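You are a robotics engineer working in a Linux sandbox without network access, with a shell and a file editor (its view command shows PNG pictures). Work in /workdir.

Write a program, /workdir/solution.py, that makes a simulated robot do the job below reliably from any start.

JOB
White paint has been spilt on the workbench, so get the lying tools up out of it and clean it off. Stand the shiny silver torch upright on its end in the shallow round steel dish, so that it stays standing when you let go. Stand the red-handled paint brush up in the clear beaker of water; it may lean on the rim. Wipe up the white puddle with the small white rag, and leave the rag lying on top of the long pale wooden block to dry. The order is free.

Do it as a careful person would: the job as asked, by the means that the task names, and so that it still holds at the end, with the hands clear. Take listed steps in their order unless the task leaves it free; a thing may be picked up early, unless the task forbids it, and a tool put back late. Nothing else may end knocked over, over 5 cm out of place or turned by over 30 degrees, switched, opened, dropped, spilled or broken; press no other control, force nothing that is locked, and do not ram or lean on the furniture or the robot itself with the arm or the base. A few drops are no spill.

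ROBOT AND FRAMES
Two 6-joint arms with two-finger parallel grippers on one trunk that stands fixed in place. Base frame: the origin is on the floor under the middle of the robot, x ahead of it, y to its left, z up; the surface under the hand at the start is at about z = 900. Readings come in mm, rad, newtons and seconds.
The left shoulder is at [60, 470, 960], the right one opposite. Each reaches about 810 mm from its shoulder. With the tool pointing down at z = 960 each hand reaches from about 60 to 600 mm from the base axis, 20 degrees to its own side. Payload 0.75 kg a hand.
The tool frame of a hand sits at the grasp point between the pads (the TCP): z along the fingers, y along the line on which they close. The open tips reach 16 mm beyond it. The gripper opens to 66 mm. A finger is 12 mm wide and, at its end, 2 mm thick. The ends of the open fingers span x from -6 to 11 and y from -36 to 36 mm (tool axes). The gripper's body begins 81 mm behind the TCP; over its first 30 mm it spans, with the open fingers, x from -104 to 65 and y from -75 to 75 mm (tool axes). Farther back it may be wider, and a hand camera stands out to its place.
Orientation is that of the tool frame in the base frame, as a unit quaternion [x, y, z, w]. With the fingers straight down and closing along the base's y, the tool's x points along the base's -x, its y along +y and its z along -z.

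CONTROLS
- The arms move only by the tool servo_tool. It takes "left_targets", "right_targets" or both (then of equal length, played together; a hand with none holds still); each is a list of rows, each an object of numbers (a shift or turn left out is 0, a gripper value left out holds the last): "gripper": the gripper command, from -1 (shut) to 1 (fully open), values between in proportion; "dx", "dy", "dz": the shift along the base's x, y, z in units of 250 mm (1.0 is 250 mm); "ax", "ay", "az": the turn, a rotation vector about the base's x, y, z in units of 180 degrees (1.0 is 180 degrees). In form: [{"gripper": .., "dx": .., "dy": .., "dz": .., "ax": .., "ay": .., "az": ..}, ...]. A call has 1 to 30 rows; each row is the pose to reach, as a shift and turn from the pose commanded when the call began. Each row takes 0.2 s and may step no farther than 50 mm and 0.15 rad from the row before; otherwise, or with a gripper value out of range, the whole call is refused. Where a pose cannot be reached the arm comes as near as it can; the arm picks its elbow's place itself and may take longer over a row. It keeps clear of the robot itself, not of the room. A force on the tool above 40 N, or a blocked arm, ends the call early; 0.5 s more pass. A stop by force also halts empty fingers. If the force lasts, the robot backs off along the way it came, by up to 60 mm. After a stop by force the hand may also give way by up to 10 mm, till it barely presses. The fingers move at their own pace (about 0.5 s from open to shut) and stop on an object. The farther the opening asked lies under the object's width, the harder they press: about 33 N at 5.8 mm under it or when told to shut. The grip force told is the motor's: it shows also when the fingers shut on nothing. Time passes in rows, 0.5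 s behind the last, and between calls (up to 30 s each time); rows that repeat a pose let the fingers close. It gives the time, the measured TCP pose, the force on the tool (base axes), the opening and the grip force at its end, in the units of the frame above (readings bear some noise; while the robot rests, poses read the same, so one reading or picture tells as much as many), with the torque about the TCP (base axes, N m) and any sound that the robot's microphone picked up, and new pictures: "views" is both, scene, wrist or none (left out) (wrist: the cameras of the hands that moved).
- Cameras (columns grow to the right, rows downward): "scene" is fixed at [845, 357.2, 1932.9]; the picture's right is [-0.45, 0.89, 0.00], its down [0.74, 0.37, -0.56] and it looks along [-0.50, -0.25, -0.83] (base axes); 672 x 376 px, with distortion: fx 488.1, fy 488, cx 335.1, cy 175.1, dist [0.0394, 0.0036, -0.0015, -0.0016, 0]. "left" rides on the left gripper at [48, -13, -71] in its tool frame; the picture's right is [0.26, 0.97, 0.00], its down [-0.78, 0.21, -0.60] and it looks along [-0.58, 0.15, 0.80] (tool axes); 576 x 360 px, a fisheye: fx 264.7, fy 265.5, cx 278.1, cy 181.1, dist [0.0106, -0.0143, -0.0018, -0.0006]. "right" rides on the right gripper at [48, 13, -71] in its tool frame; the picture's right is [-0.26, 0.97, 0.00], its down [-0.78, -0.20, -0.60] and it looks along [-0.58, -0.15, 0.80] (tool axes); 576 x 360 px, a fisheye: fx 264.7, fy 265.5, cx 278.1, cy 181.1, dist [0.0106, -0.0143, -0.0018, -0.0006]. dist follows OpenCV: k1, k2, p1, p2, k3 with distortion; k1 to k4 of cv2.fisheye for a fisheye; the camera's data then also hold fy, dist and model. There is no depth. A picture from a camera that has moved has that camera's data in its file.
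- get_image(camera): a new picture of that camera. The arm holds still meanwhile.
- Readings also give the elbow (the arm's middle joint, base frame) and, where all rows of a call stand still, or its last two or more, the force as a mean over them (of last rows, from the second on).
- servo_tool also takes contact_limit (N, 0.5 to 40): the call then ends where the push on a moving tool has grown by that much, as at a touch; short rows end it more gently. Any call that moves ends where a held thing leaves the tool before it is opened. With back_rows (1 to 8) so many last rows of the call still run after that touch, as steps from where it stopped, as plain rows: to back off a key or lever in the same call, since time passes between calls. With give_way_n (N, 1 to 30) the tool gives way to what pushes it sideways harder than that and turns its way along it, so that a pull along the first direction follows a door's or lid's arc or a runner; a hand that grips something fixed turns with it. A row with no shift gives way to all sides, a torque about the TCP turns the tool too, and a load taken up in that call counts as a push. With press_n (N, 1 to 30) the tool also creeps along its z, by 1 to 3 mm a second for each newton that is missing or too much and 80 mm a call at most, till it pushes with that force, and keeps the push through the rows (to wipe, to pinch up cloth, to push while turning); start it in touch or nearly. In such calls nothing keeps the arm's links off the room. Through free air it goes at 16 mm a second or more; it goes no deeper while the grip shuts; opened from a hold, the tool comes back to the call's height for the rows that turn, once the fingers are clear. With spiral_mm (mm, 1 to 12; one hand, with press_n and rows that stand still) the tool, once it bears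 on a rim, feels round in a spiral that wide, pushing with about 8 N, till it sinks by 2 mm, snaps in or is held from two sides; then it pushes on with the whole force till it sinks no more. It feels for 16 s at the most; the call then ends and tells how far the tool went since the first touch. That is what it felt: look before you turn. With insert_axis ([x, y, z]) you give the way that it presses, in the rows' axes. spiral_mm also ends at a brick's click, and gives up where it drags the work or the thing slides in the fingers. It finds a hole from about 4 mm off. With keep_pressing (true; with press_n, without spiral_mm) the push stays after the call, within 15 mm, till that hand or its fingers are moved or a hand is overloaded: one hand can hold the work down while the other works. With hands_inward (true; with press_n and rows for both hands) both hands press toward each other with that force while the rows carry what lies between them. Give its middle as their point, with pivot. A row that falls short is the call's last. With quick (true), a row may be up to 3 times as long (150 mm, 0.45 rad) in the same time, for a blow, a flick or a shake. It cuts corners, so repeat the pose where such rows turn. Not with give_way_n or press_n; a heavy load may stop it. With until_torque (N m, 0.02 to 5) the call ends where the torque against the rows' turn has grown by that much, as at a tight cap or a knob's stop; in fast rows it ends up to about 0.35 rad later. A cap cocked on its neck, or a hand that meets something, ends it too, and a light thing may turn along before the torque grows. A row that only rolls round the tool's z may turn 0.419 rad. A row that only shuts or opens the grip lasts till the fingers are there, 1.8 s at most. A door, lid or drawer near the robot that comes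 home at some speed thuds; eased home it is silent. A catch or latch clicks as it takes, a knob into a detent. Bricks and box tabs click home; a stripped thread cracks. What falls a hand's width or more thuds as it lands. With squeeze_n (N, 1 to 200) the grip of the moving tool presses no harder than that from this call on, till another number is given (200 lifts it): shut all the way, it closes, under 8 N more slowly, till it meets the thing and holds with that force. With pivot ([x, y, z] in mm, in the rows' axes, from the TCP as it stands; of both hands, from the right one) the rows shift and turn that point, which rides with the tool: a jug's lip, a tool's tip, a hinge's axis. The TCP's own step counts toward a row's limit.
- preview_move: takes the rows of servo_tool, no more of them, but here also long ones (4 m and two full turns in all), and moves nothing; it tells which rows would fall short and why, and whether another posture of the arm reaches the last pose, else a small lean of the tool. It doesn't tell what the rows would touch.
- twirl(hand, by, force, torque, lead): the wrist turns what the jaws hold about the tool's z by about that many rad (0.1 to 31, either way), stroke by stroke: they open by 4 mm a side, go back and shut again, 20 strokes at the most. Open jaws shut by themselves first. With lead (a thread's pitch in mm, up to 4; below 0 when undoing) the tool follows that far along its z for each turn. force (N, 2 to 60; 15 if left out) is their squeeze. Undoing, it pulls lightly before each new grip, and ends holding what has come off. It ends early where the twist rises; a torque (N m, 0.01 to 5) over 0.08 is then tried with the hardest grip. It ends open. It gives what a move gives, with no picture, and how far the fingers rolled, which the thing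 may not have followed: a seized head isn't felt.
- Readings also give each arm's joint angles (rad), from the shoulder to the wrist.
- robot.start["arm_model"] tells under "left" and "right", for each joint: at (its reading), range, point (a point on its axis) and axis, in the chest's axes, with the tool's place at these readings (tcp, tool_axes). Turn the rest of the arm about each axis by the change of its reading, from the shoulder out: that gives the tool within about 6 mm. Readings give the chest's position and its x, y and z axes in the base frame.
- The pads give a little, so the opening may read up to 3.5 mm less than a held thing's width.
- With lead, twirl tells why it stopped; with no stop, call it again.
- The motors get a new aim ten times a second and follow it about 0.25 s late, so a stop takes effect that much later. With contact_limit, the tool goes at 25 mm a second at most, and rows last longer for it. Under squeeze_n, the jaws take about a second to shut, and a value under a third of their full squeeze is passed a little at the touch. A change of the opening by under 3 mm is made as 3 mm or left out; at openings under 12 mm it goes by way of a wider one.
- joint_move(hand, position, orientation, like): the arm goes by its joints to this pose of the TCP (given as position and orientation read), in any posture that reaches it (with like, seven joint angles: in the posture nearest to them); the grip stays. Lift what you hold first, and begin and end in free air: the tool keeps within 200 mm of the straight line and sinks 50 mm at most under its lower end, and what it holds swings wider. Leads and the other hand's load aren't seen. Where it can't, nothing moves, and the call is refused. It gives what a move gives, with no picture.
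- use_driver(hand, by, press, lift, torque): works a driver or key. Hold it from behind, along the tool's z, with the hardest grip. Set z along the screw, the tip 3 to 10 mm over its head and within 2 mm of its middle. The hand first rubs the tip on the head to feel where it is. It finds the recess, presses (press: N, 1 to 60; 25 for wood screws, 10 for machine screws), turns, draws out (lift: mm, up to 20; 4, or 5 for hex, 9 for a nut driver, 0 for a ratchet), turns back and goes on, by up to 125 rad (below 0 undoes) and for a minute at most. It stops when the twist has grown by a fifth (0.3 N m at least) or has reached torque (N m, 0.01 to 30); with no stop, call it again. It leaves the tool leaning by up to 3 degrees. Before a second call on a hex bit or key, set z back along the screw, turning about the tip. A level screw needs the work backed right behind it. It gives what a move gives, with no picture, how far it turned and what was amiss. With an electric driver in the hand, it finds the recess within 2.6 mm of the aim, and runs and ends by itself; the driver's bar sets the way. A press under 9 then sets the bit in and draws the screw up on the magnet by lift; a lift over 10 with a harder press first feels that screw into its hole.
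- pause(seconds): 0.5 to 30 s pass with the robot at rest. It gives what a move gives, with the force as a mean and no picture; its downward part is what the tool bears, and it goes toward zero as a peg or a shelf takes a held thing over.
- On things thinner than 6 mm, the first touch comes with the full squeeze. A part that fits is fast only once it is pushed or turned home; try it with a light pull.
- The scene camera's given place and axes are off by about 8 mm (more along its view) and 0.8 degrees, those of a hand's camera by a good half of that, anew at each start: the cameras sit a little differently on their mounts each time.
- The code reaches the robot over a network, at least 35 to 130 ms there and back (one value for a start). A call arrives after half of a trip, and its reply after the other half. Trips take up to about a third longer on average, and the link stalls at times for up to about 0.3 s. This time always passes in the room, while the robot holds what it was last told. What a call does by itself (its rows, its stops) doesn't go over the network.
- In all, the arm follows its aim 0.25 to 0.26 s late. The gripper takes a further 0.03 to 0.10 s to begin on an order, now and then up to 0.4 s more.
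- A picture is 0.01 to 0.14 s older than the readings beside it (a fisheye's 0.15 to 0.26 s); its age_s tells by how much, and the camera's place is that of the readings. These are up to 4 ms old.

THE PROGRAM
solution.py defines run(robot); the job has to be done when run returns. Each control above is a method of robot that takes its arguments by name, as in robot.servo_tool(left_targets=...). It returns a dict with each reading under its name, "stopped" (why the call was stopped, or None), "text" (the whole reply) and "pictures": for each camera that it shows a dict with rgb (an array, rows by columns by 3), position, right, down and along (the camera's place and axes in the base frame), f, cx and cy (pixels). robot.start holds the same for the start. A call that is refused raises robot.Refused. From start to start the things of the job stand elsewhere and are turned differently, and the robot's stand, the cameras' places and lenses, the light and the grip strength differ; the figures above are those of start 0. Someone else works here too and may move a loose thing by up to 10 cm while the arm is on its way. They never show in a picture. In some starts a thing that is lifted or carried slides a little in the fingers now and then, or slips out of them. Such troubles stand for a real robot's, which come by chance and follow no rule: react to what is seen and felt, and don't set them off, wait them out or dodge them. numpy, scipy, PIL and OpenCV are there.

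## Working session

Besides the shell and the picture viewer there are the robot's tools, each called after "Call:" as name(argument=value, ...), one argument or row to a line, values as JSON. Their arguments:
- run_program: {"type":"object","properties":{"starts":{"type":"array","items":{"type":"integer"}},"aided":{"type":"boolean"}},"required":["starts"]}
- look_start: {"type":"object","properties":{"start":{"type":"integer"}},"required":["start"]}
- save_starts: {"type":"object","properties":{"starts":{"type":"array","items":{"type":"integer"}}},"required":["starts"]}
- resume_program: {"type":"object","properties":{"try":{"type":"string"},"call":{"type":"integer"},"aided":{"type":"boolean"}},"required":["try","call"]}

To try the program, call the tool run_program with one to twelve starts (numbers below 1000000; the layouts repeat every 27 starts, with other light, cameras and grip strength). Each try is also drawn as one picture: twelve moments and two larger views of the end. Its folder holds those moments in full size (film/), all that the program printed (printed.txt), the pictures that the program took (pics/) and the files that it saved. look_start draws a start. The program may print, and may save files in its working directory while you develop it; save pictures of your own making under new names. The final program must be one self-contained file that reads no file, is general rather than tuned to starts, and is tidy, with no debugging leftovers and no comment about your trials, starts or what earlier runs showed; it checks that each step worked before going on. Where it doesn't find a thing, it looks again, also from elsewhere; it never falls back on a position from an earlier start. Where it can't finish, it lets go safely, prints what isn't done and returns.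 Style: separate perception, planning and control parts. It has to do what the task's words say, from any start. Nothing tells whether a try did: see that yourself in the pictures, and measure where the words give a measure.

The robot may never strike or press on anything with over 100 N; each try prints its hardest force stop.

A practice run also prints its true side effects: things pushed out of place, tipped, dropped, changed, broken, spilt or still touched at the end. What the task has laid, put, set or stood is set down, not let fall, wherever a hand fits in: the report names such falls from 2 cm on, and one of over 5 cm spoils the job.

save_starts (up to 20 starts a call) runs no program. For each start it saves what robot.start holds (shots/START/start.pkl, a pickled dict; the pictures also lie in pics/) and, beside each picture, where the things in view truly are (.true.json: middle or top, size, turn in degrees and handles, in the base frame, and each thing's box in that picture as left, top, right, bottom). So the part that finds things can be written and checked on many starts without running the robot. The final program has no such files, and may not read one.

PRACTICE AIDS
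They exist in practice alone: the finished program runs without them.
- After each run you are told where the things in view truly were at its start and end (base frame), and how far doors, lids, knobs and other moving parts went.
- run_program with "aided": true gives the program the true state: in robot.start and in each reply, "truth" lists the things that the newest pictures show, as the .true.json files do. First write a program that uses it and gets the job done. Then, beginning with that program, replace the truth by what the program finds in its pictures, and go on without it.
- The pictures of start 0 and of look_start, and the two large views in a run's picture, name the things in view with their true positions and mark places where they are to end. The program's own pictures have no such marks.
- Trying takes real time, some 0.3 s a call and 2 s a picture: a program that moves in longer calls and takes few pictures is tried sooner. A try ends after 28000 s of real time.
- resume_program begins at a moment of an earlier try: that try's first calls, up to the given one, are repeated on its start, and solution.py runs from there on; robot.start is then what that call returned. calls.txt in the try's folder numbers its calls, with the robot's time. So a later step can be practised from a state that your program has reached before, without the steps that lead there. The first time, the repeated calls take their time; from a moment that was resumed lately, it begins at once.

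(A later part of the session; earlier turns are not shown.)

```bash
cd /workdir; cat runs/048_start71/notes.txt | head -120; echo ------; cat runs/048_start71/printed.txt | head -60
```

```text
2 t1 grip 66.0 z1142.1 l F[-1 -3 -1] g66.0/0.1
3 t2 grip 66.0 z1142.7 r F[-1 -2 -1] g66.0/0.1
21 t21 rest dish n48 l0 m0.57 at[646  85 900] y0 t90
21 t21 rest torch n48 l0 m0.72 at[424 138 919] y16 t-3
21 t21 rest beaker n48 l0 m0.50 at[544 -80 900] y0 t90
21 t21 rest brush n48 l0 m0.82 at[ 439 -404  908] y85 t-0
21 t21 rest block n48 l0 m0.84 at[469 431 910] y50 t-0
21 t21 rest rag n48 l0 m0.73 at[598 238 903] y137 t-0
21 t21 rest puddle n48 l0 m0.94 at[411 -49 900] y0 t90
21 t21 plan torch left cost2.1 along0 tilt0.30
21 t21 plan torch left cost2.1 along0 tilt0.30
25 t39 rest torch n3 l0 m0.26 at[430 103 919] y15 t-3
29 t43 rest torch n3 l0 m0.54 at[421  82 919] y-10 t-3
29 t43 rest torch n27 l0 m0.73 at[435  86 919] y2 t-3
29 t43 plan torch left cost2.0 along0 tilt0.30
32 t48 rest torch n3 l0 m0.78 at[436  86 919] y3 t-3
35 t51 close torch True at[436  86 919] y2 t-3
38 t56 grip 0 z900.9 l F[ 3 -7 11] g27.6/32.6
40 t60 STOP stopped in row 6 (left hand): the held thing left the tool; the commanded pose is now the measured one
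41 t62 PRINT Setback: the torch slipped in the fingers.
42 t63 grip 66.0 z973.9 l F[-2  1 -1] g66.0/0.1
44 t66 grip 66.0 z1129.7 r F[-4 -3 -4] g66.0/0.0
62 t92 rest dish n3 l0 m0.60 at[646  84 900] y0 t90
62 t92 stand torch m0.06 at[688 119 996] y0 t90
62 t92 rest torch n25 l0 m0.25 at[654  82 919] y-156 t-3
62 t92 rest torch n25 l28 m0.27 at[647  97 947] y16 t10
62 t92 rest torch n25 l29 m0.30 at[646  78 948] y-110 t-15
62 t92 rest torch n25 l19 m0.28 at[650  83 938] y18 t13
62 t92 rest torch n25 l22 m0.30 at[644  75 941] y-107 t-19
62 t92 rest torch n48 l0 m0.73 at[413  82 919] y1 t-3
62 t92 rest beaker n3 l0 m0.45 at[544 -80 900] y0 t90
62 t92 rest brush n48 l0 m0.80 at[ 438 -403  908] y86 t-0
62 t92 rest block n3 l0 m0.84 at[470 431 910] y50 t-0
62 t92 rest rag n48 l0 m0.70 at[598 239 903] y138 t-0
62 t92 plan torch left cost2.0 along0 tilt0.30
62 t92 plan torch left cost2.0 along0 tilt0.30
66 t115 rest torch n3 l0 m0.78 at[413  82 919] y3 t-3
70 t119 close torch True at[413  82 919] y2 t-3
73 t124 grip 0 z900.1 l F[-2  1  5] g27.6/33.2
77 t128 held torch m0.39 ch[-4.6  0.7  2. ][-0.2 -0.4  0.6] at[420  80 989] y2 t-2
86 t140 held torch m0.20 ch[ 0.6  4.3 -9.3][ -1.7 -22.8  -0. ] at[ 636   86 1098] y129 t67
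86 t140 rest dish n3 l0 m0.63 at[646  84 900] y0 t90
86 t140 PRINT Setback: the dish is out of reach.
89 t150 STOP stopped in row 3 (left hand): the force on the tool passed its limit at 40 N (the readings are from after the 
90 t152 STOP stopped in row 4 (left hand): the force on the tool passed its limit at 40 N (the readings are from after the 
95 t158 touch True l err[ 1.4  1.4 47.7][-1.  -0.5  0.1] F[ -6   7 -10] g27.8/32.9
96 t159 grip 66.0 z948.6 l F[ 3 -1 -5] g66.0/0.0
98 t162 grip 66.0 z1130.3 r F[1 2 1] g66.0/0.1
116 t188 rest dish n3 l0 m0.56 at[646  84 900] y0 t90
116 t188 stand torch m0.08 at[618 100 996] y0 t90
116 t188 rest torch n25 l0 m0.27 at[662  82 919] y-135 t-3
116 t188 rest torch n25 l28 m0.27 at[632  94 947] y-56 t10
116 t188 rest torch n25 l29 m0.28 at[620  91 948] y100 t-15
116 t188 rest torch n25 l19 m0.29 at[646  93 938] y21 t13
116 t188 rest torch n25 l22 m0.29 at[644 113 941] y-164 t-19
116 t188 rest torch n48 l0 m0.69 at[407  75 919] y-176 t-3
116 t188 rest beaker n3 l0 m0.48 at[544 -81 900] y0 t90
116 t188 rest brush n48 l0 m0.81 at[ 439 -404  908] y86 t-0
116 t188 rest block n3 l0 m0.83 at[469 431 910] y50 t-0
116 t188 rest rag n48 l0 m0.65 at[599 239 903] y138 t-0
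116 t188 PRINT Setback: no hand can take the rag to its place.
117 t204 grip 66.0 z1189.3 l F[4 0 1] g66.0/0.0
118 t205 grip 66.0 z1192.8 r F[-2  1 -3] g66.0/0.1
134 t222 rest dish n3 l0 m0.57 at[646  85 900] y0 t90
134 t222 stand torch m0.07 at[687 124 996] y0 t90
134 t222 rest torch n25 l0 m0.26 at[658  81 919] y-140 t-3
134 t222 rest torch n25 l28 m0.32 at[793 135 947] y-71 t10
134 t222 rest torch n25 l29 m0.28 at[652 111 948] y-174 t-15
134 t222 rest torch n25 l19 m0.29 at[648  86 938] y19 t13
134 t222 rest torch n25 l22 m0.29 at[644 109 941] y-165 t-19
134 t222 rest torch n48 l0 m0.65 at[407  75 919] y-177 t-3
134 t222 rest beaker n3 l0 m0.49 at[544 -81 900] y0 t90
134 t222 rest brush n48 l0 m0.82 at[ 439 -404  908] y85 t-0
134 t222 rest block n3 l0 m0.84 at[469 431 910] y50 t-0
134 t222 rest rag n48 l0 m0.71 at[598 238 903] y138 t-0
134 t222 PRINT Setback: no hand can take the rag to its place.
135 t239 grip 66.0 z1193.3 l F[ 4 -1  1] g66.0/0.1
136 t240 grip 66.0 z1194.3 r F[ 2  1 -1] g66.0/0.1
152 t258 rest dish n3 l0 m0.60 at[646  84 900] y0 t90
152 t258 stand torch m0.06 at[688 119 996] y0 t90
152 t258 rest torch n25 l0 m0.26 at[660  78 919] y103 t-3
152 t258 rest torch n25 l28 m0.27 at[645  98 947] y16 t10
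152 t258 rest torch n25 l29 m0.30 at[645  79 948] y-110 t-15
152 t258 rest torch n25 l19 m0.29 at[649  85 938] y20 t13
152 t258 rest torch n25 l22 m0.30 at[643  74 941] y-105 t-19
152 t258 rest torch n48 l0 m0.64 at[408  74 919] y-177 t-3
152 t258 rest beaker n3 l0 m0.45 at[544 -80 900] y0 t90
152 t258 rest brush n48 l0 m0.80 at[ 438 -404  908] y85 t-0
152 t258 rest block n3 l0 m0.83 at[470 431 910] y50 t-0
152 t258 rest rag n48 l0 m0.70 at[598 238 903] y137 t-0
152 t258 plan brush right cost1.9 along-58 tilt-0.05
152 t258 plan brush right cost1.9 along-58 tilt-0.05
156 t280 rest brush n3 l0 m0.80 at[ 437 -403  908] y86 t-0
159 t283 close brush True at[ 437 -403  908] y86 t-0
163 t288 touch True r err[ 1.  -1.  -0.7][-0.2  0.1  0. ] F[-2 -1 -9] g66.0/0.0
164 t290 grip 0 z899.6 r F[7 1 0] g28.0/32.6
166 t293 STOP stopped in row 4 (right hand): the held thing left the tool; the commanded pose is now the measured one
167 t295 PRINT Setback: the brush slipped in the fingers.
168 t296 grip 66.0 z1132.0 l F[ 0  2 -2] g66.0/0.0
169 t297 grip 66.0 z946.0 r F[ 2  0 -1] g65.8/0.1
188 t324 rest dish n3 l0 m0.55 at[646  85 900] y0 t90
188 t324 stand torch m0.07 at[616 100 996] y0 t90
188 t324 rest torch n25 l0 m0.27 at[660  83 919] y-131 t-3
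188 t324 rest torch n25 l28 m0.28 at[673  94 947] y-54 t10
188 t324 rest torch n25 l29 m0.27 at[644 117 948] y-165 t-15
188 t324 rest torch n25 l19 m0.28 at[647  93 938] y21 t13
188 t324 rest torch n25 l22 m0.28 at[638 110 941] y-156 t-19
188 t324 rest torch n48 l0 m0.68 at[407  75 919] y-177 t-3
188 t324 rest beaker n3 l0 m0.47 at[544 -80 900] y0 t90
188 t324 stand brush m0.21 at[ 521 -142 1008] y69 t35
188 t324 rest brush n48 l0 m0.82 at[ 438 -405  908] y85 t-0
188 t324 rest block n3 l0 m0.84 at[470 431 910] y50 t-0
188 t324 rest rag n48 l0 m0.65 at[599 239 903] y138 t-0
188 t324 plan brush right cost1.9 along-58 tilt-0.05
188 t324 plan brush right cost1.9 along-58 tilt-0.05
192 t347 rest brush n3 l0 m0.79 at[ 437 -404  908] y85 t-0
195 t350 close brush True at[ 437 -404  908] y85 t-0
201 t357 touch True r err[-0.2  1.5 -0.6][ 0.4  0.1 -0.1] F[-1  0 -8] g65.8/0.0
202 t358 grip 0 z900.3 r F[6 0 0] g27.8/33.2
206 t362 held brush m0.75 ch[1.9 0.5 0.6][-0.4  2.3  0.6] at[ 438 -406  974] y85 t2
------
Setback: the torch slipped in the fingers.
Setback: the dish is out of reach.
Setback: no hand can take the rag to its place.
Setback: no hand can take the rag to its place.
Setback: the brush slipped in the fingers.
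Setback: the torch is no longer in sight.
Setback: the torch was not found.
Setback: no hand can take the torch to its place.
Setback: the torch was not found.
Setback: the torch was not found.
Not done: the torch does not stand in the dish.
The rag took no more paint: 12% of the puddle's area is left.
```

```bash
cd /workdir; cat dev/src/50_job.py
```

```text
# ======================================================================================
# The job
# ======================================================================================

PARKED = {side: Pose(SHOULDERS[side] + (220, 0, 240), pointing(0, 0)) for side in SIDES}
SURVEY_POINTS = {"left": ((450, 400), (470, 130)), "right": ((450, -380), (450, -110))}
# Surveys take turns at these viewpoints: how much farther out they look, and from how far aside.
SURVEY_VARIANTS = ((0, 0.0), (70, 0.3), (-50, -0.3))
SQUEEZES = {"torch": 200, "brush": 200, "rag": 2}
RAG_PINCH, RAG_RELEASE = 12.0, 42.0
WIPING_ROUNDS = 24
SPECK = 30.0  # so many square mm of paint count as none
TRIES_PER_CHORE = 7
# What it costs, on the planner's scale, to lay a thing down elsewhere and take it up again.
DETOUR_COST = 18.0


class Job:
    """Does the chores one by one. After a setback it lets go, surveys the bench and tries again."""

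    def __init__(self, robot):
        self.link = Link(robot)
        self.hands = {side: Hand(self.link, side) for side in SIDES}
        self.eyes = Eyes(self.link, self.hands)
        self.variants = itertools.cycle(SURVEY_VARIANTS)
        self.way_out = None  # where to lay the held thing if it has to be let go
        self.wiped, self.paint_left = False, []

    # --- Getting about ---

    def other(self, hand):
        return next(other for other in self.hands.values() if other is not hand)

    def planner(self, hand, without=None, keep_clear=()):
        balls = np.vstack([self.other(hand).balls(), *keep_clear])
        return Planner(hand.arm, hand.q, Obstacles(self.eyes.things, balls, (without, hand.held)))

    def go(self, hand, goal):
        """Takes the hand to a pose by a free way."""
        planner = self.planner(hand)
        joints = None if goal is None else planner.joints(goal)
        if joints is None:
            raise Setback(f"the {hand.side} arm cannot reach the place")
        load = hand.load
        if hand.held in ("torch", "brush"):
            load = np.vstack([load, load + (*SLIDE_ROOM * hand.hold.R[:, 0], 0)])
        hand.travel(planner.route(joints, load), gently=bool(hand.held))

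    def park(self, *hands):
        for hand in hands or self.hands.values():
            if hand.pose.distance_to(PARKED[hand.side]) > 30 or hand.pose.angle_to(PARKED[hand.side]) > 0.3:
                self.go(hand, PARKED[hand.side])

    def watch(self, hand, point, height=300.0, sidestep=0.0, keep_clear=()):
        """Takes the hand's camera to where it sees the point, if there is room."""
        lookout = self.planner(hand, keep_clear=keep_clear).lookout(on_bench(point), height, sidestep)
        if lookout is not None:
            self.go(hand, lookout)

    # --- Looking ---

    def survey(self):
        outward, sidestep = next(self.variants)
        self.park()
        scene, = self.eyes.look("scene")
        views = []
        for side, hand in self.hands.items():
            for x, y in SURVEY_POINTS[side]:
                self.watch(hand, (x + outward, y), sidestep=sidestep * JOINT_SIGNS[side][0])
                views += self.eyes.look(side)
            self.park(hand)
        if not self.eyes.take_stock(scene, views):
            raise Setback("the pictures of the bench do not fit together")

    def place_of(self, name):
        if name not in self.eyes.things:
            raise Setback(f"the {name} was not found")
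        return self.eyes.things[name]

    def follow(self, name, *cameras):
        if not self.eyes.follow(name, self.eyes.look(*cameras)):
            raise Setback(f"the {name} is no longer in sight")

    # --- Handling ---

    def best_plan(self, name, thing, sequels):
        """The cost, the grasp, the sequel and the hand of the best way to take a thing from a pose and go on."""
        plans = [(*plan_grasp(self.planner(hand, name), name, thing, sequels), hand) for hand in self.hands.values()]
        return min(plans, key=cost_of)

    def make_handy(self, name, goal, sequels):
        """If a thing lies so that no hand can well take it to its goal, lays it down where one can."""
        thing = self.place_of(name)
        direct_cost = self.best_plan(name, thing, sequels)[0]
        if direct_cost < DETOUR_COST:
            return
        others = Obstacles(self.eyes.things, self.hands["left"].balls(), (name,))
        places = [(self.best_plan(name, pose, sequels)[0], pose) for pose in places_near(name, thing, others)
                  if self.eyes.has_room(name, pose)]
        moves = partial(moving_options, places)
        if places and self.best_plan(name, thing, moves)[0] + DETOUR_COST < direct_cost:
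            hand = self.fetch(name, goal, moves)
            self.way_out = cheapest(moves(self.planner(hand), hand.hold)) or self.way_out
            self.let_go(hand)
            self.eyes.things[name] = self.way_out.thing
            self.park()

    def fetch(self, name, goal, sequels):
        """Picks a thing up with the hand that can best go on with it, while the other one watches the goal."""
        first_cost, grasp, sequel, hand = self.best_plan(name, self.place_of(name), sequels)
        if math.isinf(first_cost):
            raise Setback(f"no hand can take the {name} to its place")
        needed = [hand.arm.balls(hand.arm.joints(pose)) + (0, 0, 0, 45) for pose in [grasp.tool, *sequel.poses]]
        self.watch(self.other(hand), goal.p, 260, keep_clear=needed)
        for _ in range(3):
            if self.pick(hand, name, grasp):
                return hand
            self.watch(hand, grasp.thing.p, 240)
            self.follow(name, hand.side, "scene")
            cost, grasp, _ = plan_grasp(self.planner(hand, name), name, self.place_of(name), sequels)
            if cost > first_cost + DETOUR_COST:
                break
        raise Setback(f"the {name} has moved")

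    def pick(self, hand, name, grasp):
        """Grips a lying thing and lifts it. Returns False if, on the way, it is not seen where it was."""
        self.go(hand, grasp.look)
        if not self.eyes.confirm(name, self.eyes.look(hand.side)):
            return False
        hand.settle(grasp.following(self.place_of(name)).near)
        if not self.eyes.confirm_close(name, *self.eyes.look(hand.side)):
            return False
        grasp = grasp.following(self.place_of(name))
        if name == "torch":
            hand.settle(grasp.tool.shifted(14 * UP), within=2)
            hand.slide(grasp.tool, step=4)
        else:
            hand.touch_down(grasp.tool, keep=3 if name == "rag" else 0)
        self.eyes.note_gripped(name)
        if name == "rag":
            hand.grip(RAG_PINCH)
        hand.grip(squeeze=SQUEEZES[name])
        if not hand.grips(name):
            raise Setback(f"the fingers missed the {name}")
        self.way_out = Placing(grasp.tool @ grasp.hold, grasp.hold, 70.0)
        hand.note_hold(name, grasp.hold if name == "rag" else hand.pose.inverse() @ grasp.tool @ grasp.hold)
        hand.slide(hand.pose.shifted(12 * UP), step=4)
        hand.slide(hand.pose.shifted(60 * UP))
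        self.check_grip(hand)
        return True

    def check_grip(self, hand, view=None):
        if not hand.grips(hand.held):
            raise Setback(f"the {hand.held} is no longer in the fingers")
        if hand.held != "rag" and not self.eyes.check_hold(hand, view or self.eyes.look(hand.side)[0]):
            raise Setback(f"the {hand.held} does not sit well in the fingers")

    def hover(self, hand, options):
        """Brings the held thing over its goal, till a fresh look finds both where they are thought to be."""
        goal, watchers, stepped_aside = GOALS[hand.held], (self.other(hand).side, "scene"), False
        for looks in range(7):
            placing = cheapest(options(self.place_of(goal), self.planner(hand), hand.hold))
            if placing is None:
                raise Setback(f"the {goal} is out of reach")
            distance, angle = hand.pose.distance_to(placing.hover), hand.pose.angle_to(placing.hover)
            if not looks or distance > 60 or angle > 0.4:
                self.go(hand, placing.hover)
            hand.settle(placing.hover)
            if looks and distance < 12 and angle < 0.1:
                return placing
            own, *others = self.eyes.look(hand.side, *watchers)
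            self.check_grip(hand, own)
            if not self.eyes.follow(goal, others) and not stepped_aside:
                self.go(hand, self.planner(hand).aside(hand.pose))
                self.follow(goal, hand.side, *watchers)
                stepped_aside = True
        raise Setback(f"the {hand.held} does not come to rest over the {goal}")

    def lower(self, hand, placing):
        """Lowers the held torch or brush into its vessel, checking on the way how it sits in the fingers."""
        for height in np.arange(placing.rise - 30, 10, -50):
            hand.slide(placing.seat.shifted(height * UP), step=8)
            self.check_grip(hand)
            placing = replace(placing, hold=hand.hold)
        if hand.held == "brush":
            hand.settle(placing.seat.shifted(14 * UP), within=2)
            hand.slide(placing.seat, step=3)
        elif not hand.touch_down(placing.seat, range(-5, 32, 4)):
            raise Setback("the torch does not touch the floor of the dish")

    def verify(self, hand, name):
        """Checks from near by, and if need be from above, that the thing is in its place."""
        if not self.eyes.check_placed(name, self.eyes.look(hand.side)):
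            hand.slide(hand.pose.shifted(80 * UP), step=20)
            self.watch(hand, self.place_of(GOALS[name]).p, 330)
            if not self.eyes.check_placed(name, self.eyes.look(hand.side, self.other(hand).side, "scene")):
                raise Setback(f"the {name} did not stay in its place")

    def lay_down(self, hand):
        seat = seat_for(self.planner(hand), self.way_out, hand.hold)
        self.go(hand, seat.shifted(self.way_out.rise * UP))
        hand.touch_down(seat, range(-30, 11, 4))

    def let_go(self, hand):
        """Lays down what the hand still holds, and backs the open fingers out."""
        for _ in range(3):
            if not hand.laden or self.attempt(self.lay_down, hand):
                break
        hand.release()
        if hand.pose.p[2] < BENCH + BRUSH_LENGTH:
            hand.slide(backed_out(hand.pose))

    # --- The chores ---

    def stand(self, name):
        """Stands the torch in the dish or the brush in the beaker."""
        options, goal = partial(standing_options, name), self.place_of(GOALS[name])
        self.make_handy(name, goal, partial(options, goal))
        hand = self.fetch(name, goal, partial(options, goal))
        if name == "brush":
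            hand.slide(hand.pose.shifted(70 * UP), step=18)
        placing = self.hover(hand, options)
        try:
            self.lower(hand, placing)
        except Setback:
            if hand.laden:
                hand.slide(placing.hover, step=8)
            raise
        hand.release()
        self.eyes.things[name] = placing.thing
        hand.slide(backed_out(hand.pose))
        self.verify(hand, name)

    def wipe(self, hand):
        """Wipes the puddle, then dabs at the rest for as long as the rag takes more: a wet rag would smear it."""
        puddle, cameras = self.place_of("puddle"), (self.other(hand).side, "scene")
        least, dabbed = math.inf, []  # the least paint seen, and the places dabbed at since
        for count in range(WIPING_ROUNDS):
            wiping = cheapest(wiping_options(puddle, self.planner(hand), hand.hold))
            if wiping is None:
                raise Setback("the puddle is out of reach")
            self.go(hand, wiping.aside)
            self.check_grip(hand)
            paint = Paint(self.eyes.look(*cameras), puddle.p)
            if not paint.in_sight:
                raise Setback("the puddle is hidden")
            if paint.area < 1000 and not self.paint_left:
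                self.eyes.things.pop("puddle")
                raise Setback("there is no puddle where one was thought to be")
            self.paint_left.append(paint.area)
            if paint.area < least - 25:
                least, dabbed = paint.area, []
            if paint.area < SPECK or len(dabbed) == 3:
                break
            if paint.area > 0.45 * self.paint_left[0] and count < 6:
                for poses in wiping.strokes(count):
                    self.stroke(hand, poses)
            else:
                dabbed.append(paint.heart(avoid=dabbed))
                self.stroke(hand, [wiping.dab(dabbed[-1], count)])
        self.wiped = True

    def stroke(self, hand, poses):
        """Draws the rag through the poses, or lets it soak if there is only one."""
        self.go(hand, poses[0].shifted(40 * UP))
        if not hand.touch_down(poses[0], keep=1):
            raise Setback("the rag does not reach the bench")
        if len(poses) == 1:
            self.link.rest(30)
        else:
            hand.rub(*[pose.shifted((hand.pose.p[2] - poses[0].p[2] - 1) * UP) for pose in poses], step=2.4)
        hand.slide(hand.pose.shifted(45 * UP))

    def clean(self):
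        """Wipes the puddle up and lays the rag on the block."""
        block = self.place_of("block")
        if self.wiped:
            hand = self.fetch("rag", block, partial(laying_options, block))
        else:
            puddle = self.place_of("puddle")
            hand = self.fetch("rag", puddle, partial(wiping_options, puddle))
            self.wipe(hand)
        placing = self.hover(hand, laying_options)
        if not hand.touch_down(placing.seat):
            raise Setback("the rag does not reach the block")
        hand.slide(hand.pose.shifted(2 * UP), step=2)
        hand.release(RAG_RELEASE)
        hand.slide(hand.pose.shifted(25 * UP), in_view_of(hand.pose))
        hand.release()
        self.verify(hand, "rag")

    def open_chores(self):
        """The chores that are still to be done, each under the words for what is amiss."""
        chores = {}
        if "torch" not in self.eyes.placed:
            chores["the torch does not stand in the dish"] = partial(self.stand, "torch")
        if not self.wiped:
            chores["the puddle is not wiped up, and the rag not laid on the block"] = self.clean
        elif "rag" not in self.eyes.placed:
            chores["the rag does not lie on the block"] = self.clean
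        if "brush" not in self.eyes.placed:
            chores["the brush does not stand in the beaker"] = partial(self.stand, "brush")
        return chores

    def attempt(self, step, *arguments):
        """Tells whether a step went through. A fit that breaks down on a poor picture counts as a setback, too."""
        try:
            step(*arguments)
        except (Setback, ValueError, cv2.error) as setback:
            print(f"Setback: {setback}.")
            return False
        return True

    def do(self):
        tries = collections.Counter()
        while True:
            for hand in self.hands.values():
                self.attempt(self.let_go, hand)
            self.attempt(self.survey)
            chores = {lack: chore for lack, chore in self.open_chores().items() if tries[lack] < TRIES_PER_CHORE}
            if not chores:
                break
            for lack in sorted(chores, key=lambda lack: tries[lack] // 2):
                tries[lack] += 1
                if not (self.attempt(chores[lack]) and self.attempt(self.park)):
                    break
        for lack in self.open_chores():
            print(f"Not done: {lack}.")
        if self.wiped and self.paint_left[-1] >= SPECK:
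            share = self.paint_left[-1] / self.paint_left[0]
            print(f"The rag took no more paint: {share:.0%} of the puddle's area is left.")


def run(robot):
    Job(robot).do()
```

```bash
cd /workdir; sed -n 120,260p runs/048_start71/notes.txt | grep -v "rest torch n25\|rest dish\|rest beaker\|rest block" | cut -c1-170
```

```text
206 t362 held brush m0.75 ch[1.9 0.5 0.6][-0.4  2.3  0.6] at[ 438 -406  974] y85 t2
216 t376 held brush m0.61 ch[ 2.5 -0.9  2.3][-0.1  2.7  0.4] at[ 557  -74 1189] y-162 t80
220 t380 held brush m0.62 ch[ 2.4 -0.6  2.2][-0.4  3.   0.5] at[ 553  -77 1158] y-162 t79
223 t384 held brush m0.60 ch[ 5.  -1.1  2.3][0.5 3.4 0.5] at[ 555  -79 1107] y-160 t79
226 t388 held brush m0.61 ch[ 5.1 -0.9  2.5][-0.1  3.4  0.5] at[ 555  -78 1059] y-161 t79
229 t393 grip 66.0 z1063.3 r F[3 2 2] g65.8/0.0
232 t396 stand brush m0.74 at[ 566  -75 1008] y-168 t62
235 t407 plan torch left cost1.9 along0 tilt0.30
235 t407 plan torch left cost1.9 along0 tilt0.30
235 t407 plan torch left cost8.2 along-0 tilt-0.30
235 t407 plan torch left cost8.2 along-0 tilt-0.30
240 t422 rest torch n3 l0 m0.79 at[407  76 919] y-177 t-3
243 t425 close torch True at[407  76 919] y-177 t-3
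246 t429 grip 0 z901.0 l F[-2  2  6] g27.8/33.1
250 t434 held torch m0.45 ch[-6.5  1.9  2.3][-0.5 -2.   0.6] at[401  70 986] y-178 t-6
264 t453 touch False l err[  0.9   1.4 -11.1][0.3 0.2 0.3] F[ 3 -4  4] g27.6/32.7
265 t454 grip 66.0 z893.7 l F[ 0 -1  4] g65.6/0.0
268 t463 plan torch left cost1.9 along0 tilt0.30
272 t472 rest torch n3 l0 m0.11 at[308 104 919] y-92 t-3
276 t475 rest torch n3 l0 m0.05 at[280  60 919] y94 t-3
276 t475 rest torch n27 l0 m0.27 at[410 -69 919] y102 t-3
276 t475 PRINT Setback: the torch is no longer in sight.
277 t477 grip 66.0 z1124.6 l F[ 2 -2 -6] g65.6/0.1
278 t478 grip 66.0 z1133.0 r F[-5 -6 -4] g65.8/0.1
296 t501 stand torch m0.09 at[687 124 996] y0 t90
296 t501 rest torch n48 l0 m0.38 at[682 475 919] y87 t-3
296 t501 stand brush m0.67 at[ 572  -75 1011] y-169 t59
296 t501 rest rag n48 l0 m0.70 at[598 238 903] y137 t-0
296 t501 PRINT Setback: the torch was not found.
297 t514 grip 66.0 z1190.4 l F[ 5 -1  2] g65.6/0.1
298 t515 grip 66.0 z1189.7 r F[5 1 2] g65.8/0.1
314 t534 stand torch m0.06 at[688 119 996] y0 t90
314 t534 rest torch n48 l0 m0.51 at[686 477 919] y88 t-3
314 t534 stand brush m0.67 at[ 571  -75 1009] y-170 t59
314 t534 rest rag n48 l0 m0.72 at[598 238 903] y137 t-0
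314 t534 plan rag left cost2.6 along0 tilt0.70
318 t553 rest rag n3 l0 m0.67 at[600 236 903] y138 t-0
321 t556 close rag True at[600 236 903] y138 t-0
325 t562 touch True l err[-1.6  1.6  0. ][-0.1  0.   0. ] F[1 0 5] g65.6/0.2
326 t564 grip 12.0 z899.5 l F[0 1 5] g10.0/1.4
327 t565 grip 0 z898.6 l F[0 0 5] g10.0/1.3
333 t573 paint 4304 at[410 -48] l F[2 0 6] g8.0/4.2
339 t582 touch True l err[ 0.3 -0.9 -2.6][0.1 0.2 0.1] F[ 2  0 -8] g8.0/3.9
349 t606 touch True l err[-1.9 -0.6 -4.1][-0.2 -0.1 -0. ] F[ 8 -9 -6] g8.0/3.8
355 t614 paint 2297 at[416 -80] l F[ 3 -4 -1] g8.0/4.0
363 t625 touch True l err[-2.5 -0.4 -2.9][-0.2  0.3 -0. ] F[ 1  0 -8] g8.0/3.7
372 t640 touch True l err[ 0.4  0.1 -3.9][-0.3 -0.5 -0.2] F[ 0 -1 -8] g8.0/4.1
378 t648 paint 974 at[413 -84] l F[ 2 -3  3] g8.0/3.4
383 t656 touch True l err[-0.8 -0.4 -3.1][-0.2  0.3 -0.1] F[  5 -10   2] g8.0/4.0
389 t692 paint 511 at[412 -90] l F[ 13 -15   5] g8.0/3.9
397 t702 touch True l err[-0.7  2.9 -3.7][ 0.  -0.4 -0.3] F[-8 12 -4] g8.0/4.5
403 t738 paint 430 at[410 -90] l F[ 14 -15   4] g8.0/4.6
409 t747 touch True l err[ 0.5 -0.2 -2.3][-0.1 -0.2  0.1] F[-4  7 -5] g8.0/4.0
415 t783 paint 443 at[409 -90] l F[ 14 -15   5] g8.0/4.2
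422 t792 touch True l err[ 0.4 -1.  -2.6][-0.2  0.2  0.2] F[-1  2 -9] g8.0/3.8
428 t828 paint 524 at[412 -90] l F[ 4 -6  4] g8.0/3.5
436 t839 touch True l err[-2.   3.1 -1.8][ 0.1 -0.5  0.3] F[-8 12 -6] g8.0/4.4
442 t875 paint 515 at[412 -89] l F[ 13 -15   4] g8.0/4.0
453 t890 touch True l err[-1.2 -0.4 -1.7][ 0.1  0.5 -0.1] F[ 1  1 -9] g7.8/3.1
455 t892 grip 42.0 z920.2 l F[ 1 -1 -9] g41.8/0.0
457 t896 grip 66.0 z977.0 l F[ 4 -3 -6] g65.8/0.1
459 t897 rest rag n11 l20 m0.76 at[469 423 923] y43 t-0
461 t904 PRINT Setback: no hand can take the torch to its place.
462 t905 grip 66.0 z1188.9 l F[ 3 -1 -4] g65.8/0.0
463 t906 grip 66.0 z1190.9 r F[ 2  1 -6] g65.8/0.1
479 t924 stand torch m0.08 at[617 100 996] y0 t90
479 t924 rest torch n48 l0 m0.39 at[468 434 919] y-122 t-3
479 t924 stand brush m0.65 at[ 572  -74 1009] y-169 t59
479 t924 rest rag n11 l20 m0.77 at[466 425 923] y45 t-0
479 t924 PRINT Setback: the torch was not found.
480 t935 grip 66.0 z1188.3 l F[ 4 -1  0] g65.8/0.1
481 t936 grip 66.0 z1196.5 r F[-3  1 -5] g65.8/0.1
497 t954 stand torch m0.06 at[686 122 996] y0 t90
497 t954 rest torch n48 l0 m0.39 at[468 434 919] y-122 t-3
497 t954 stand brush m0.68 at[ 572  -74 1009] y-169 t59
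497 t954 rest rag n11 l20 m0.77 at[465 425 923] y46 t-0
497 t954 PRINT Setback: the torch was not found.
498 t964 grip 66.0 z1190.6 l F[ 4 -1  0] g65.8/0.0
499 t966 grip 66.0 z1191.6 r F[4 0 0] g65.8/0.0
515 t984 stand torch m0.06 at[620 138 996] y0 t90
515 t984 rest torch n48 l0 m0.51 at[686 476 919] y88 t-3
515 t984 stand brush m0.68 at[ 572  -75 1008] y-171 t60
515 t984 rest rag n11 l20 m0.77 at[465 424 923] y47 t-0
515 t984 PRINT Not done: the torch does not stand in the dish.
515 t984 PRINT The rag took no more paint: 12% of the puddle's area is left.
515 t984 END cpu 170 mem 445
```

```bash
cd /workdir; cat dev/src/30_planning.py
```

```text
# ======================================================================================
# Planning
# ======================================================================================

# The torch or the brush may slide down through the fingers, so it is carried with this much more room under it.
SLIDE_ROOM = 45.0


class Obstacles:
    """What a hand has to keep clear of: the bench, the things on it and the other arm."""

    def __init__(self, things, other_arm, without=()):
        known = {name: pose for name, pose in things.items() if name not in without}
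        self.balls = np.vstack([other_arm] + [moved_balls(pose, THING_BALLS[name])
                                              for name, pose in known.items()
                                              if name in ("torch", "brush", "block")])
        self.vessels = [(known[name].p[:2], *size) for name, size in VESSELS.items() if name in known]

    def clearance(self, balls, bench=True):
        """The least distance from the balls to any obstacle."""
        centres, radii = balls[:, :3], balls[:, 3]
        least = (length(centres[:, None] - self.balls[:, :3]) - self.balls[:, 3]).min(axis=1)
        for middle, radius, height in self.vessels:
            beside, above = length(centres[:, :2] - middle) - radius, centres[:, 2] - BENCH - height
            least = np.minimum(least, np.hypot(np.maximum(beside, 0), np.maximum(above, 0)))
        if bench:
            least = np.minimum(least, centres[:, 2] - BENCH)
        return float((least - radii).min())


def shortfall(value, wanted, scale):
    """A cost that is zero from `wanted` up, and 1 at `scale` below it."""
    return (max(wanted - value, 0.0) / scale) ** 2


class Planner:
    """Chooses hand poses and ways for one arm. Poses are true poses; joint angles are readings."""

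    def __init__(self, arm, q, obstacles):
        self.arm, self.side, self.q, self.obstacles = arm, arm.side, q, obstacles
        self.joints = arm.joints

    def outward(self, point):
        return bearing(point - SHOULDERS[self.side])

    def cost(self, tool):
        """How awkward a pose is: stretched, near a joint's end, near a singularity or an obstacle."""
        q = self.joints(tool)
        if q is None or q[2] < 0.55 or q[4] < 0.15:
            return math.inf
        to_limit = min((q - JOINT_LOW).min(), (JOINT_HIGH - q).min())
        elbow, wrist, read = arm_shape(self.side, q)
        mount = read.apply(CAMERA_MOUNT_BALLS[:, :3])
        to_forearm = length(mount[:, None] - np.linspace(wrist, elbow, 16)).min()
        to_body = self.obstacles.clearance(self.arm.balls(q, fingers=False))
        to_fingers = self.obstacles.clearance(moved_balls(tool, FINGER_BALLS), bench=False)
        if to_limit < 0.05 or to_forearm < 55 or to_body < 2 or to_fingers < -8:
            return math.inf
        return (shortfall(q[2], 1.2, 0.25) + shortfall(q[4], 0.45, 0.15) + shortfall(to_limit, 0.2, 0.1)
                + shortfall(to_forearm, 75, 15) + shortfall(to_body, 30, 10) + shortfall(to_fingers, 12, 10))

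    def series_cost(self, tools, from_here=False):
        """The cost of poses that the hand is to pass on straight lines, one after the other."""
        costs = [self.cost(tool) for tool in tools]
        if math.isinf(max(costs)):
            return math.inf
        joints = np.array([self.joints(tool) for tool in tools])
        if len(tools) > 1 and np.abs(np.diff(joints, axis=0)).max() > 1.5:
            return math.inf
        return max(costs) + from_here * 0.3 * np.abs(joints[0] - self.q).max()

    def route(self, goal, load):
        """Joint angles along a free way to the joint angles `goal`, arched upward as far as needed.

        `load` holds the balls of what the hand carries, in the tool frame.
        """
        def clearance(q):
            return self.obstacles.clearance(np.vstack([self.arm.balls(q), moved_balls(self.arm.tool(q), load)]))

        shares = np.linspace(0, 1, 41)
        wanted = np.minimum(40, np.minimum(clearance(self.q) - 3 + 250 * shares,
                                           clearance(goal) - 3 + 250 * (1 - shares)))
        arch = np.outer(np.sin(math.pi * shares) ** 0.7, (0, -1, 0, 0, 0, 0))
        best, best_lack = None, math.inf
        for lift in (0, 0.1, 0.2, 0.3, 0.45, 0.6, 0.8):
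            way = self.q + np.outer(shares, goal - self.q) + lift * arch
            lack = max(want - clearance(q) for want, q in zip(wanted, way))
            if lack < best_lack - 1:
                best, best_lack = way, lack
            if lack <= 0:
                break
        return best

    def lookout(self, point, height=300.0, sidestep=0.0):
        """A pose from which the hand's camera sees `point` clear of the fingers."""
        options = []
        for tilt, rise, swerve in itertools.product((0.0, 0.2, 0.4, 0.6, 0.8), (0, 60, 120), (0, -0.3, 0.3)):
            yaw = self.outward(point) + sidestep + swerve
            back = (height + rise + 70) * math.tan(tilt + 0.26) - 70 * math.sin(tilt) - 48 * math.cos(tilt)
            tool = Pose((*(point - heading(yaw) * back)[:2], BENCH + height + rise), pointing(yaw, tilt))
            near_base = shortfall(length((tool.p - SHOULDERS[self.side])[:2]), 230, 40)
            options.append((self.cost(tool) + near_base + tilt + rise / 60 + 3 * abs(swerve), tool))
        return cheapest(options)

    def aside(self, tool):
        """A pose near the given one in which the hand does not hide what lies under it."""
        tools = [tool.shifted(140 * heading(self.outward(tool.p) + turn) + 70 * UP) for turn in (math.pi, 2.0, -2.0)]
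        return cheapest([(self.cost(tool), tool) for tool in tools])


def cost_of(option):
    return option[0]


def cheapest(options):
    """The choice of the (cost, choice) pair with the least cost; None if none is possible."""
    cost, choice = min(options, key=cost_of)
    return None if math.isinf(cost) else choice


def tip_depth(tool):
    """How far the fingertips reach below the TCP."""
    corners = np.array([(x, y, 16) for x in (-6, 11) for y in (-35, 35)])
    return -(corners @ tool.R.T)[:, 2].min()


@dataclass
class Grasp:
    thing: Pose  # where the thing lies
    tool: Pose   # where the fingers shut
    hold: Pose   # the thing in the tool frame once it is gripped

    @property
    def look(self):
        return in_view_of(self.tool)

    @property
    def near(self):
        return self.tool @ Pose((5, 0, -45))

    def following(self, thing):
        """The same grasp of the thing at a new pose."""
        return Grasp(thing, thing @ self.thing.inverse() @ self.tool, self.hold)


@dataclass
class Placing:
    thing: Pose  # where the held thing is to be let go
    hold: Pose
    rise: float  # the height from which it is lowered

    @property
    def seat(self):
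        return self.thing @ self.hold.inverse()

    @property
    def hover(self):
        return self.seat.shifted(self.rise * UP)

    @property
    def poses(self):
        return [self.hover, self.seat, backed_out(self.seat)]


def in_view_of(tool):
    """The pose from which the hand's camera sees all of what lay between the fingers."""
    return tool @ Pose((30, 0, -95))


def backed_out(tool):
    """The pose at which open fingers are clear of what stood between them."""
    return tool.shifted(-70 * tool.R[:, 2] + 10 * UP)


def grasp_of(thing, along, tilt, skew, depth):
    """The grasp `along` the x of a lying thing, with the fingertips no more than `depth` under its axis.

    With a `skew` the jaws turn the thing as they shut.
    """
    point = thing.apply((along, 0, 0))
    tool = Pose(point, pointing(thing.yaw + skew, tilt + math.asin(thing.R[2, 0])))
    tool.p[2] += max(tip_depth(tool) - depth, -2)
    gripped = Pose(point, rot_z(skew) @ thing.R) @ Pose((-along, 0, 0))
    return Grasp(thing, tool, tool.inverse() @ gripped)


def grasp_options(name, thing):
    """Groups of (cost, grasp); the grasps of a group give nearly the same hold.

    The foot of a long thing lies on the side that the hand's camera looks to.
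    """
    depth = RESTING[name].p[2] - BENCH - 2 * (name == "torch")
    if name == "torch":
        # Gripped far from its middle, the torch would swing in the fingers.
        styles = [(lever_cost + 3 * abs(tilt - 0.3), thing, along, tilt)
                  for lever_cost, along in ((0, 0), (3, -12), (12, -24)) for tilt in np.arange(-0.5, 0.65, 0.1)]
    elif name == "brush":
        styles = [(abs(along + 58) / 8 + 3 * abs(tilt - 0.15), thing, along, tilt)
                  for along in (-58, -72, -30, 35) for tilt in np.arange(-0.35, 0.5, 0.1)]
    else:
        styles = [(abs(tilt - 0.4), thing @ Pose((0, 0, 0), rot_z(flip)), 0, tilt)
                  for flip in (0, math.pi) for tilt in np.arange(0.1, 0.95, 0.1)]
    return [[(cost + 10 * abs(skew), replace(grasp_of(pose, along, tilt, skew, depth), thing=thing))
             for skew in (0, -0.12, 0.12, -0.24, 0.24)] for cost, pose, along, tilt in styles]


def plan_grasp(planner, name, thing, sequels):
    """The cost, the best grasp of a lying thing, and the best of `sequels(planner, hold)` to follow it."""
    options = [min(((cost + planner.series_cost([grasp.look, grasp.tool], from_here=True), grasp)
                    for cost, grasp in group), key=cost_of) for group in grasp_options(name, thing)]
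    best = (math.inf, None, None)
    for cost, grasp in sorted(options, key=cost_of):
        if cost < best[0]:
            sequel_cost, sequel = min(sequels(planner, grasp.hold), key=cost_of)
            best = min(best, (cost + sequel_cost, grasp, sequel), key=cost_of)
    return best


def seat_for(planner, placing, hold):
    """The tool pose in which to lay a thing down, allowing if possible for how it has moved in the fingers."""
    seat = replace(placing, hold=hold).seat
    seat.p[2] = max(seat.p[2], BENCH + tip_depth(seat))
    return placing.seat if math.isinf(planner.series_cost([seat.shifted(placing.rise * UP), seat])) else seat


def places_near(name, thing, obstacles):
    """Poses, shifted and turned from the present one, in which a thing would lie clear of the obstacles."""
    shifts = [(0, 0, 0)] + [distance * heading(k * FULL_TURN / 8) for distance in (55, 110) for k in range(8)]
    poses = [Pose((0, 0, 0), rot_z(thing.yaw + turn)) @ RESTING[name] for turn in np.linspace(-1.5, 1.5, 7)]
    poses = [pose.shifted(thing.p * (1, 1, 0) + shift) for pose in poses for shift in shifts]
    return [pose for pose in poses if obstacles.clearance(moved_balls(pose, THING_BALLS[name]), bench=False) > 25]


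def moving_options(places, planner, hold):
    """Ways to lay a held thing down again at one of the (cost, pose) places."""
    placings = [(cost, Placing(pose, hold, 70.0)) for cost, pose in places]
    return [(cost + planner.series_cost(placing.poses, from_here=True), placing) for cost, placing in placings]


def standing_options(name, vessel, planner, hold):
    """Ways to stand the torch upright in its dish, or the brush in its beaker with a lean away from the hand."""
    # A stance: its cost, the lean, and how far short of the vessel's middle the foot is set.
    if name == "torch":
        floor, half_length, rise = DISH_FLOOR, TORCH_LENGTH / 2, DISH_HEIGHT + 15 + SLIDE_ROOM
        stances = ((0, 0.0, 0), (5, 0.0, 16), (15, 0.08, 16), (15, -0.08, 16))
    else:
        floor, half_length, rise = BEAKER_FLOOR + 8, BRUSH_LENGTH / 2, BEAKER_HEIGHT + SLIDE_ROOM
        stances = ((0, 0.2, 10), (15, 0.0, 0))
    options = []
    for (cost, lean, short), swerve in itertools.product(stances, np.radians(np.arange(-70, 71, 10))):
        if not options or cost < min(map(cost_of, options)):
            yaw = planner.outward(vessel.p) + swerve
            axes = rot_z(yaw + math.pi) @ rot_y(math.pi / 2 - lean)
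            foot = on_bench(vessel.p, floor) - short * heading(yaw)
            placing = Placing(Pose(foot - half_length * axes[:, 0], axes), hold, rise)
            options.append((cost + planner.series_cost(placing.poses, from_here=True), placing))
    return options


def flat_pose(hold, point, yaw, pitch=0.0):
    """The tool pose in which a held rag lies along `yaw`, with the fingertips on `point`."""
    tool = Pose(point, rot_z(yaw) @ hold.R.T @ rot_y(pitch))
    return tool.shifted(tip_depth(tool) * UP - tool.R[:, 2] * (16, 16, 0))


def laying_options(block, planner, hold):
    """Ways to lay a held rag along the middle of the block."""
    options = []
    for flip, skew, pitch in itertools.product((0, math.pi), (0, -0.15, 0.15), (0, -0.2, 0.2, -0.4, 0.4)):
        seat = flat_pose(hold, on_bench(block.p, BLOCK_HEIGHT), block.yaw + flip + skew, pitch)
        placing = Placing(seat @ hold, hold, 70.0)
        options.append((planner.series_cost(placing.poses, from_here=True) + 8 * abs(skew) + 4 * abs(pitch), placing))
    return options


class Wiping:
    """The tool poses for wiping with a rag that lies along `yaw`.

    The rag is pinched at its middle, so it bears on the bench mostly with its two ends.
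    The pinch raises the far end, so the hand pitches by DIP to dab with that one.
    The fingertips stay within REACH of the puddle's middle, as the bench may end just beyond.
    """

    REACH, END, DIP = 42.0, 28.0, 0.25

    def __init__(self, side, hold, puddle, yaw):
        self.hold, self.frame = hold, Pose(puddle, rot_z(yaw))
        # Clear of the view of the puddle, yet over the bench in case the rag falls.
        self.aside = self.at(0, 0).shifted((15, math.copysign(120, SHOULDERS[side][1]), 130))
        self.poses = [self.aside, self.at(self.REACH - self.END, 0, self.DIP),
                      *(self.at(*self.REACH * heading(quarter * math.pi / 2)[:2]) for quarter in range(4))]

    def at(self, along, across, dip=0.0):
        offset = np.array([along, across, 0]) / max(1, math.hypot(along, across) / self.REACH)
        return flat_pose(self.hold, self.frame.apply(offset), self.frame.yaw, dip)

    def strokes(self, count):
        """Two strokes that push the paint together, away from the bench's front edge; each time on another strip."""
        along, meeting = (10, -12, 0)[count % 3], math.copysign(10, self.frame.R[0, 1])
        return [[self.at(along, start), self.at(along, meeting)] for start in (-self.REACH, self.REACH)]

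    def dab(self, point, count):
        """The pose that rests an end of the rag on a point, each time with another part of it."""
        along, across, _ = self.frame.inverse().apply(point) + 6 * heading(2.4 * count)
        return self.at(along - self.END, across, self.DIP) if along > 0 else self.at(along + self.END, across)


def wiping_options(puddle, planner, hold):
    """Headings in which a held rag can be drawn to and fro across the puddle."""
    options = []
    for offset in np.radians(np.arange(-60, 61, 15)):
        wiping = Wiping(planner.side, hold, puddle.p, planner.outward(puddle.p) + offset)
        options.append((planner.series_cost(wiping.poses) + abs(offset), wiping))
    return options
```

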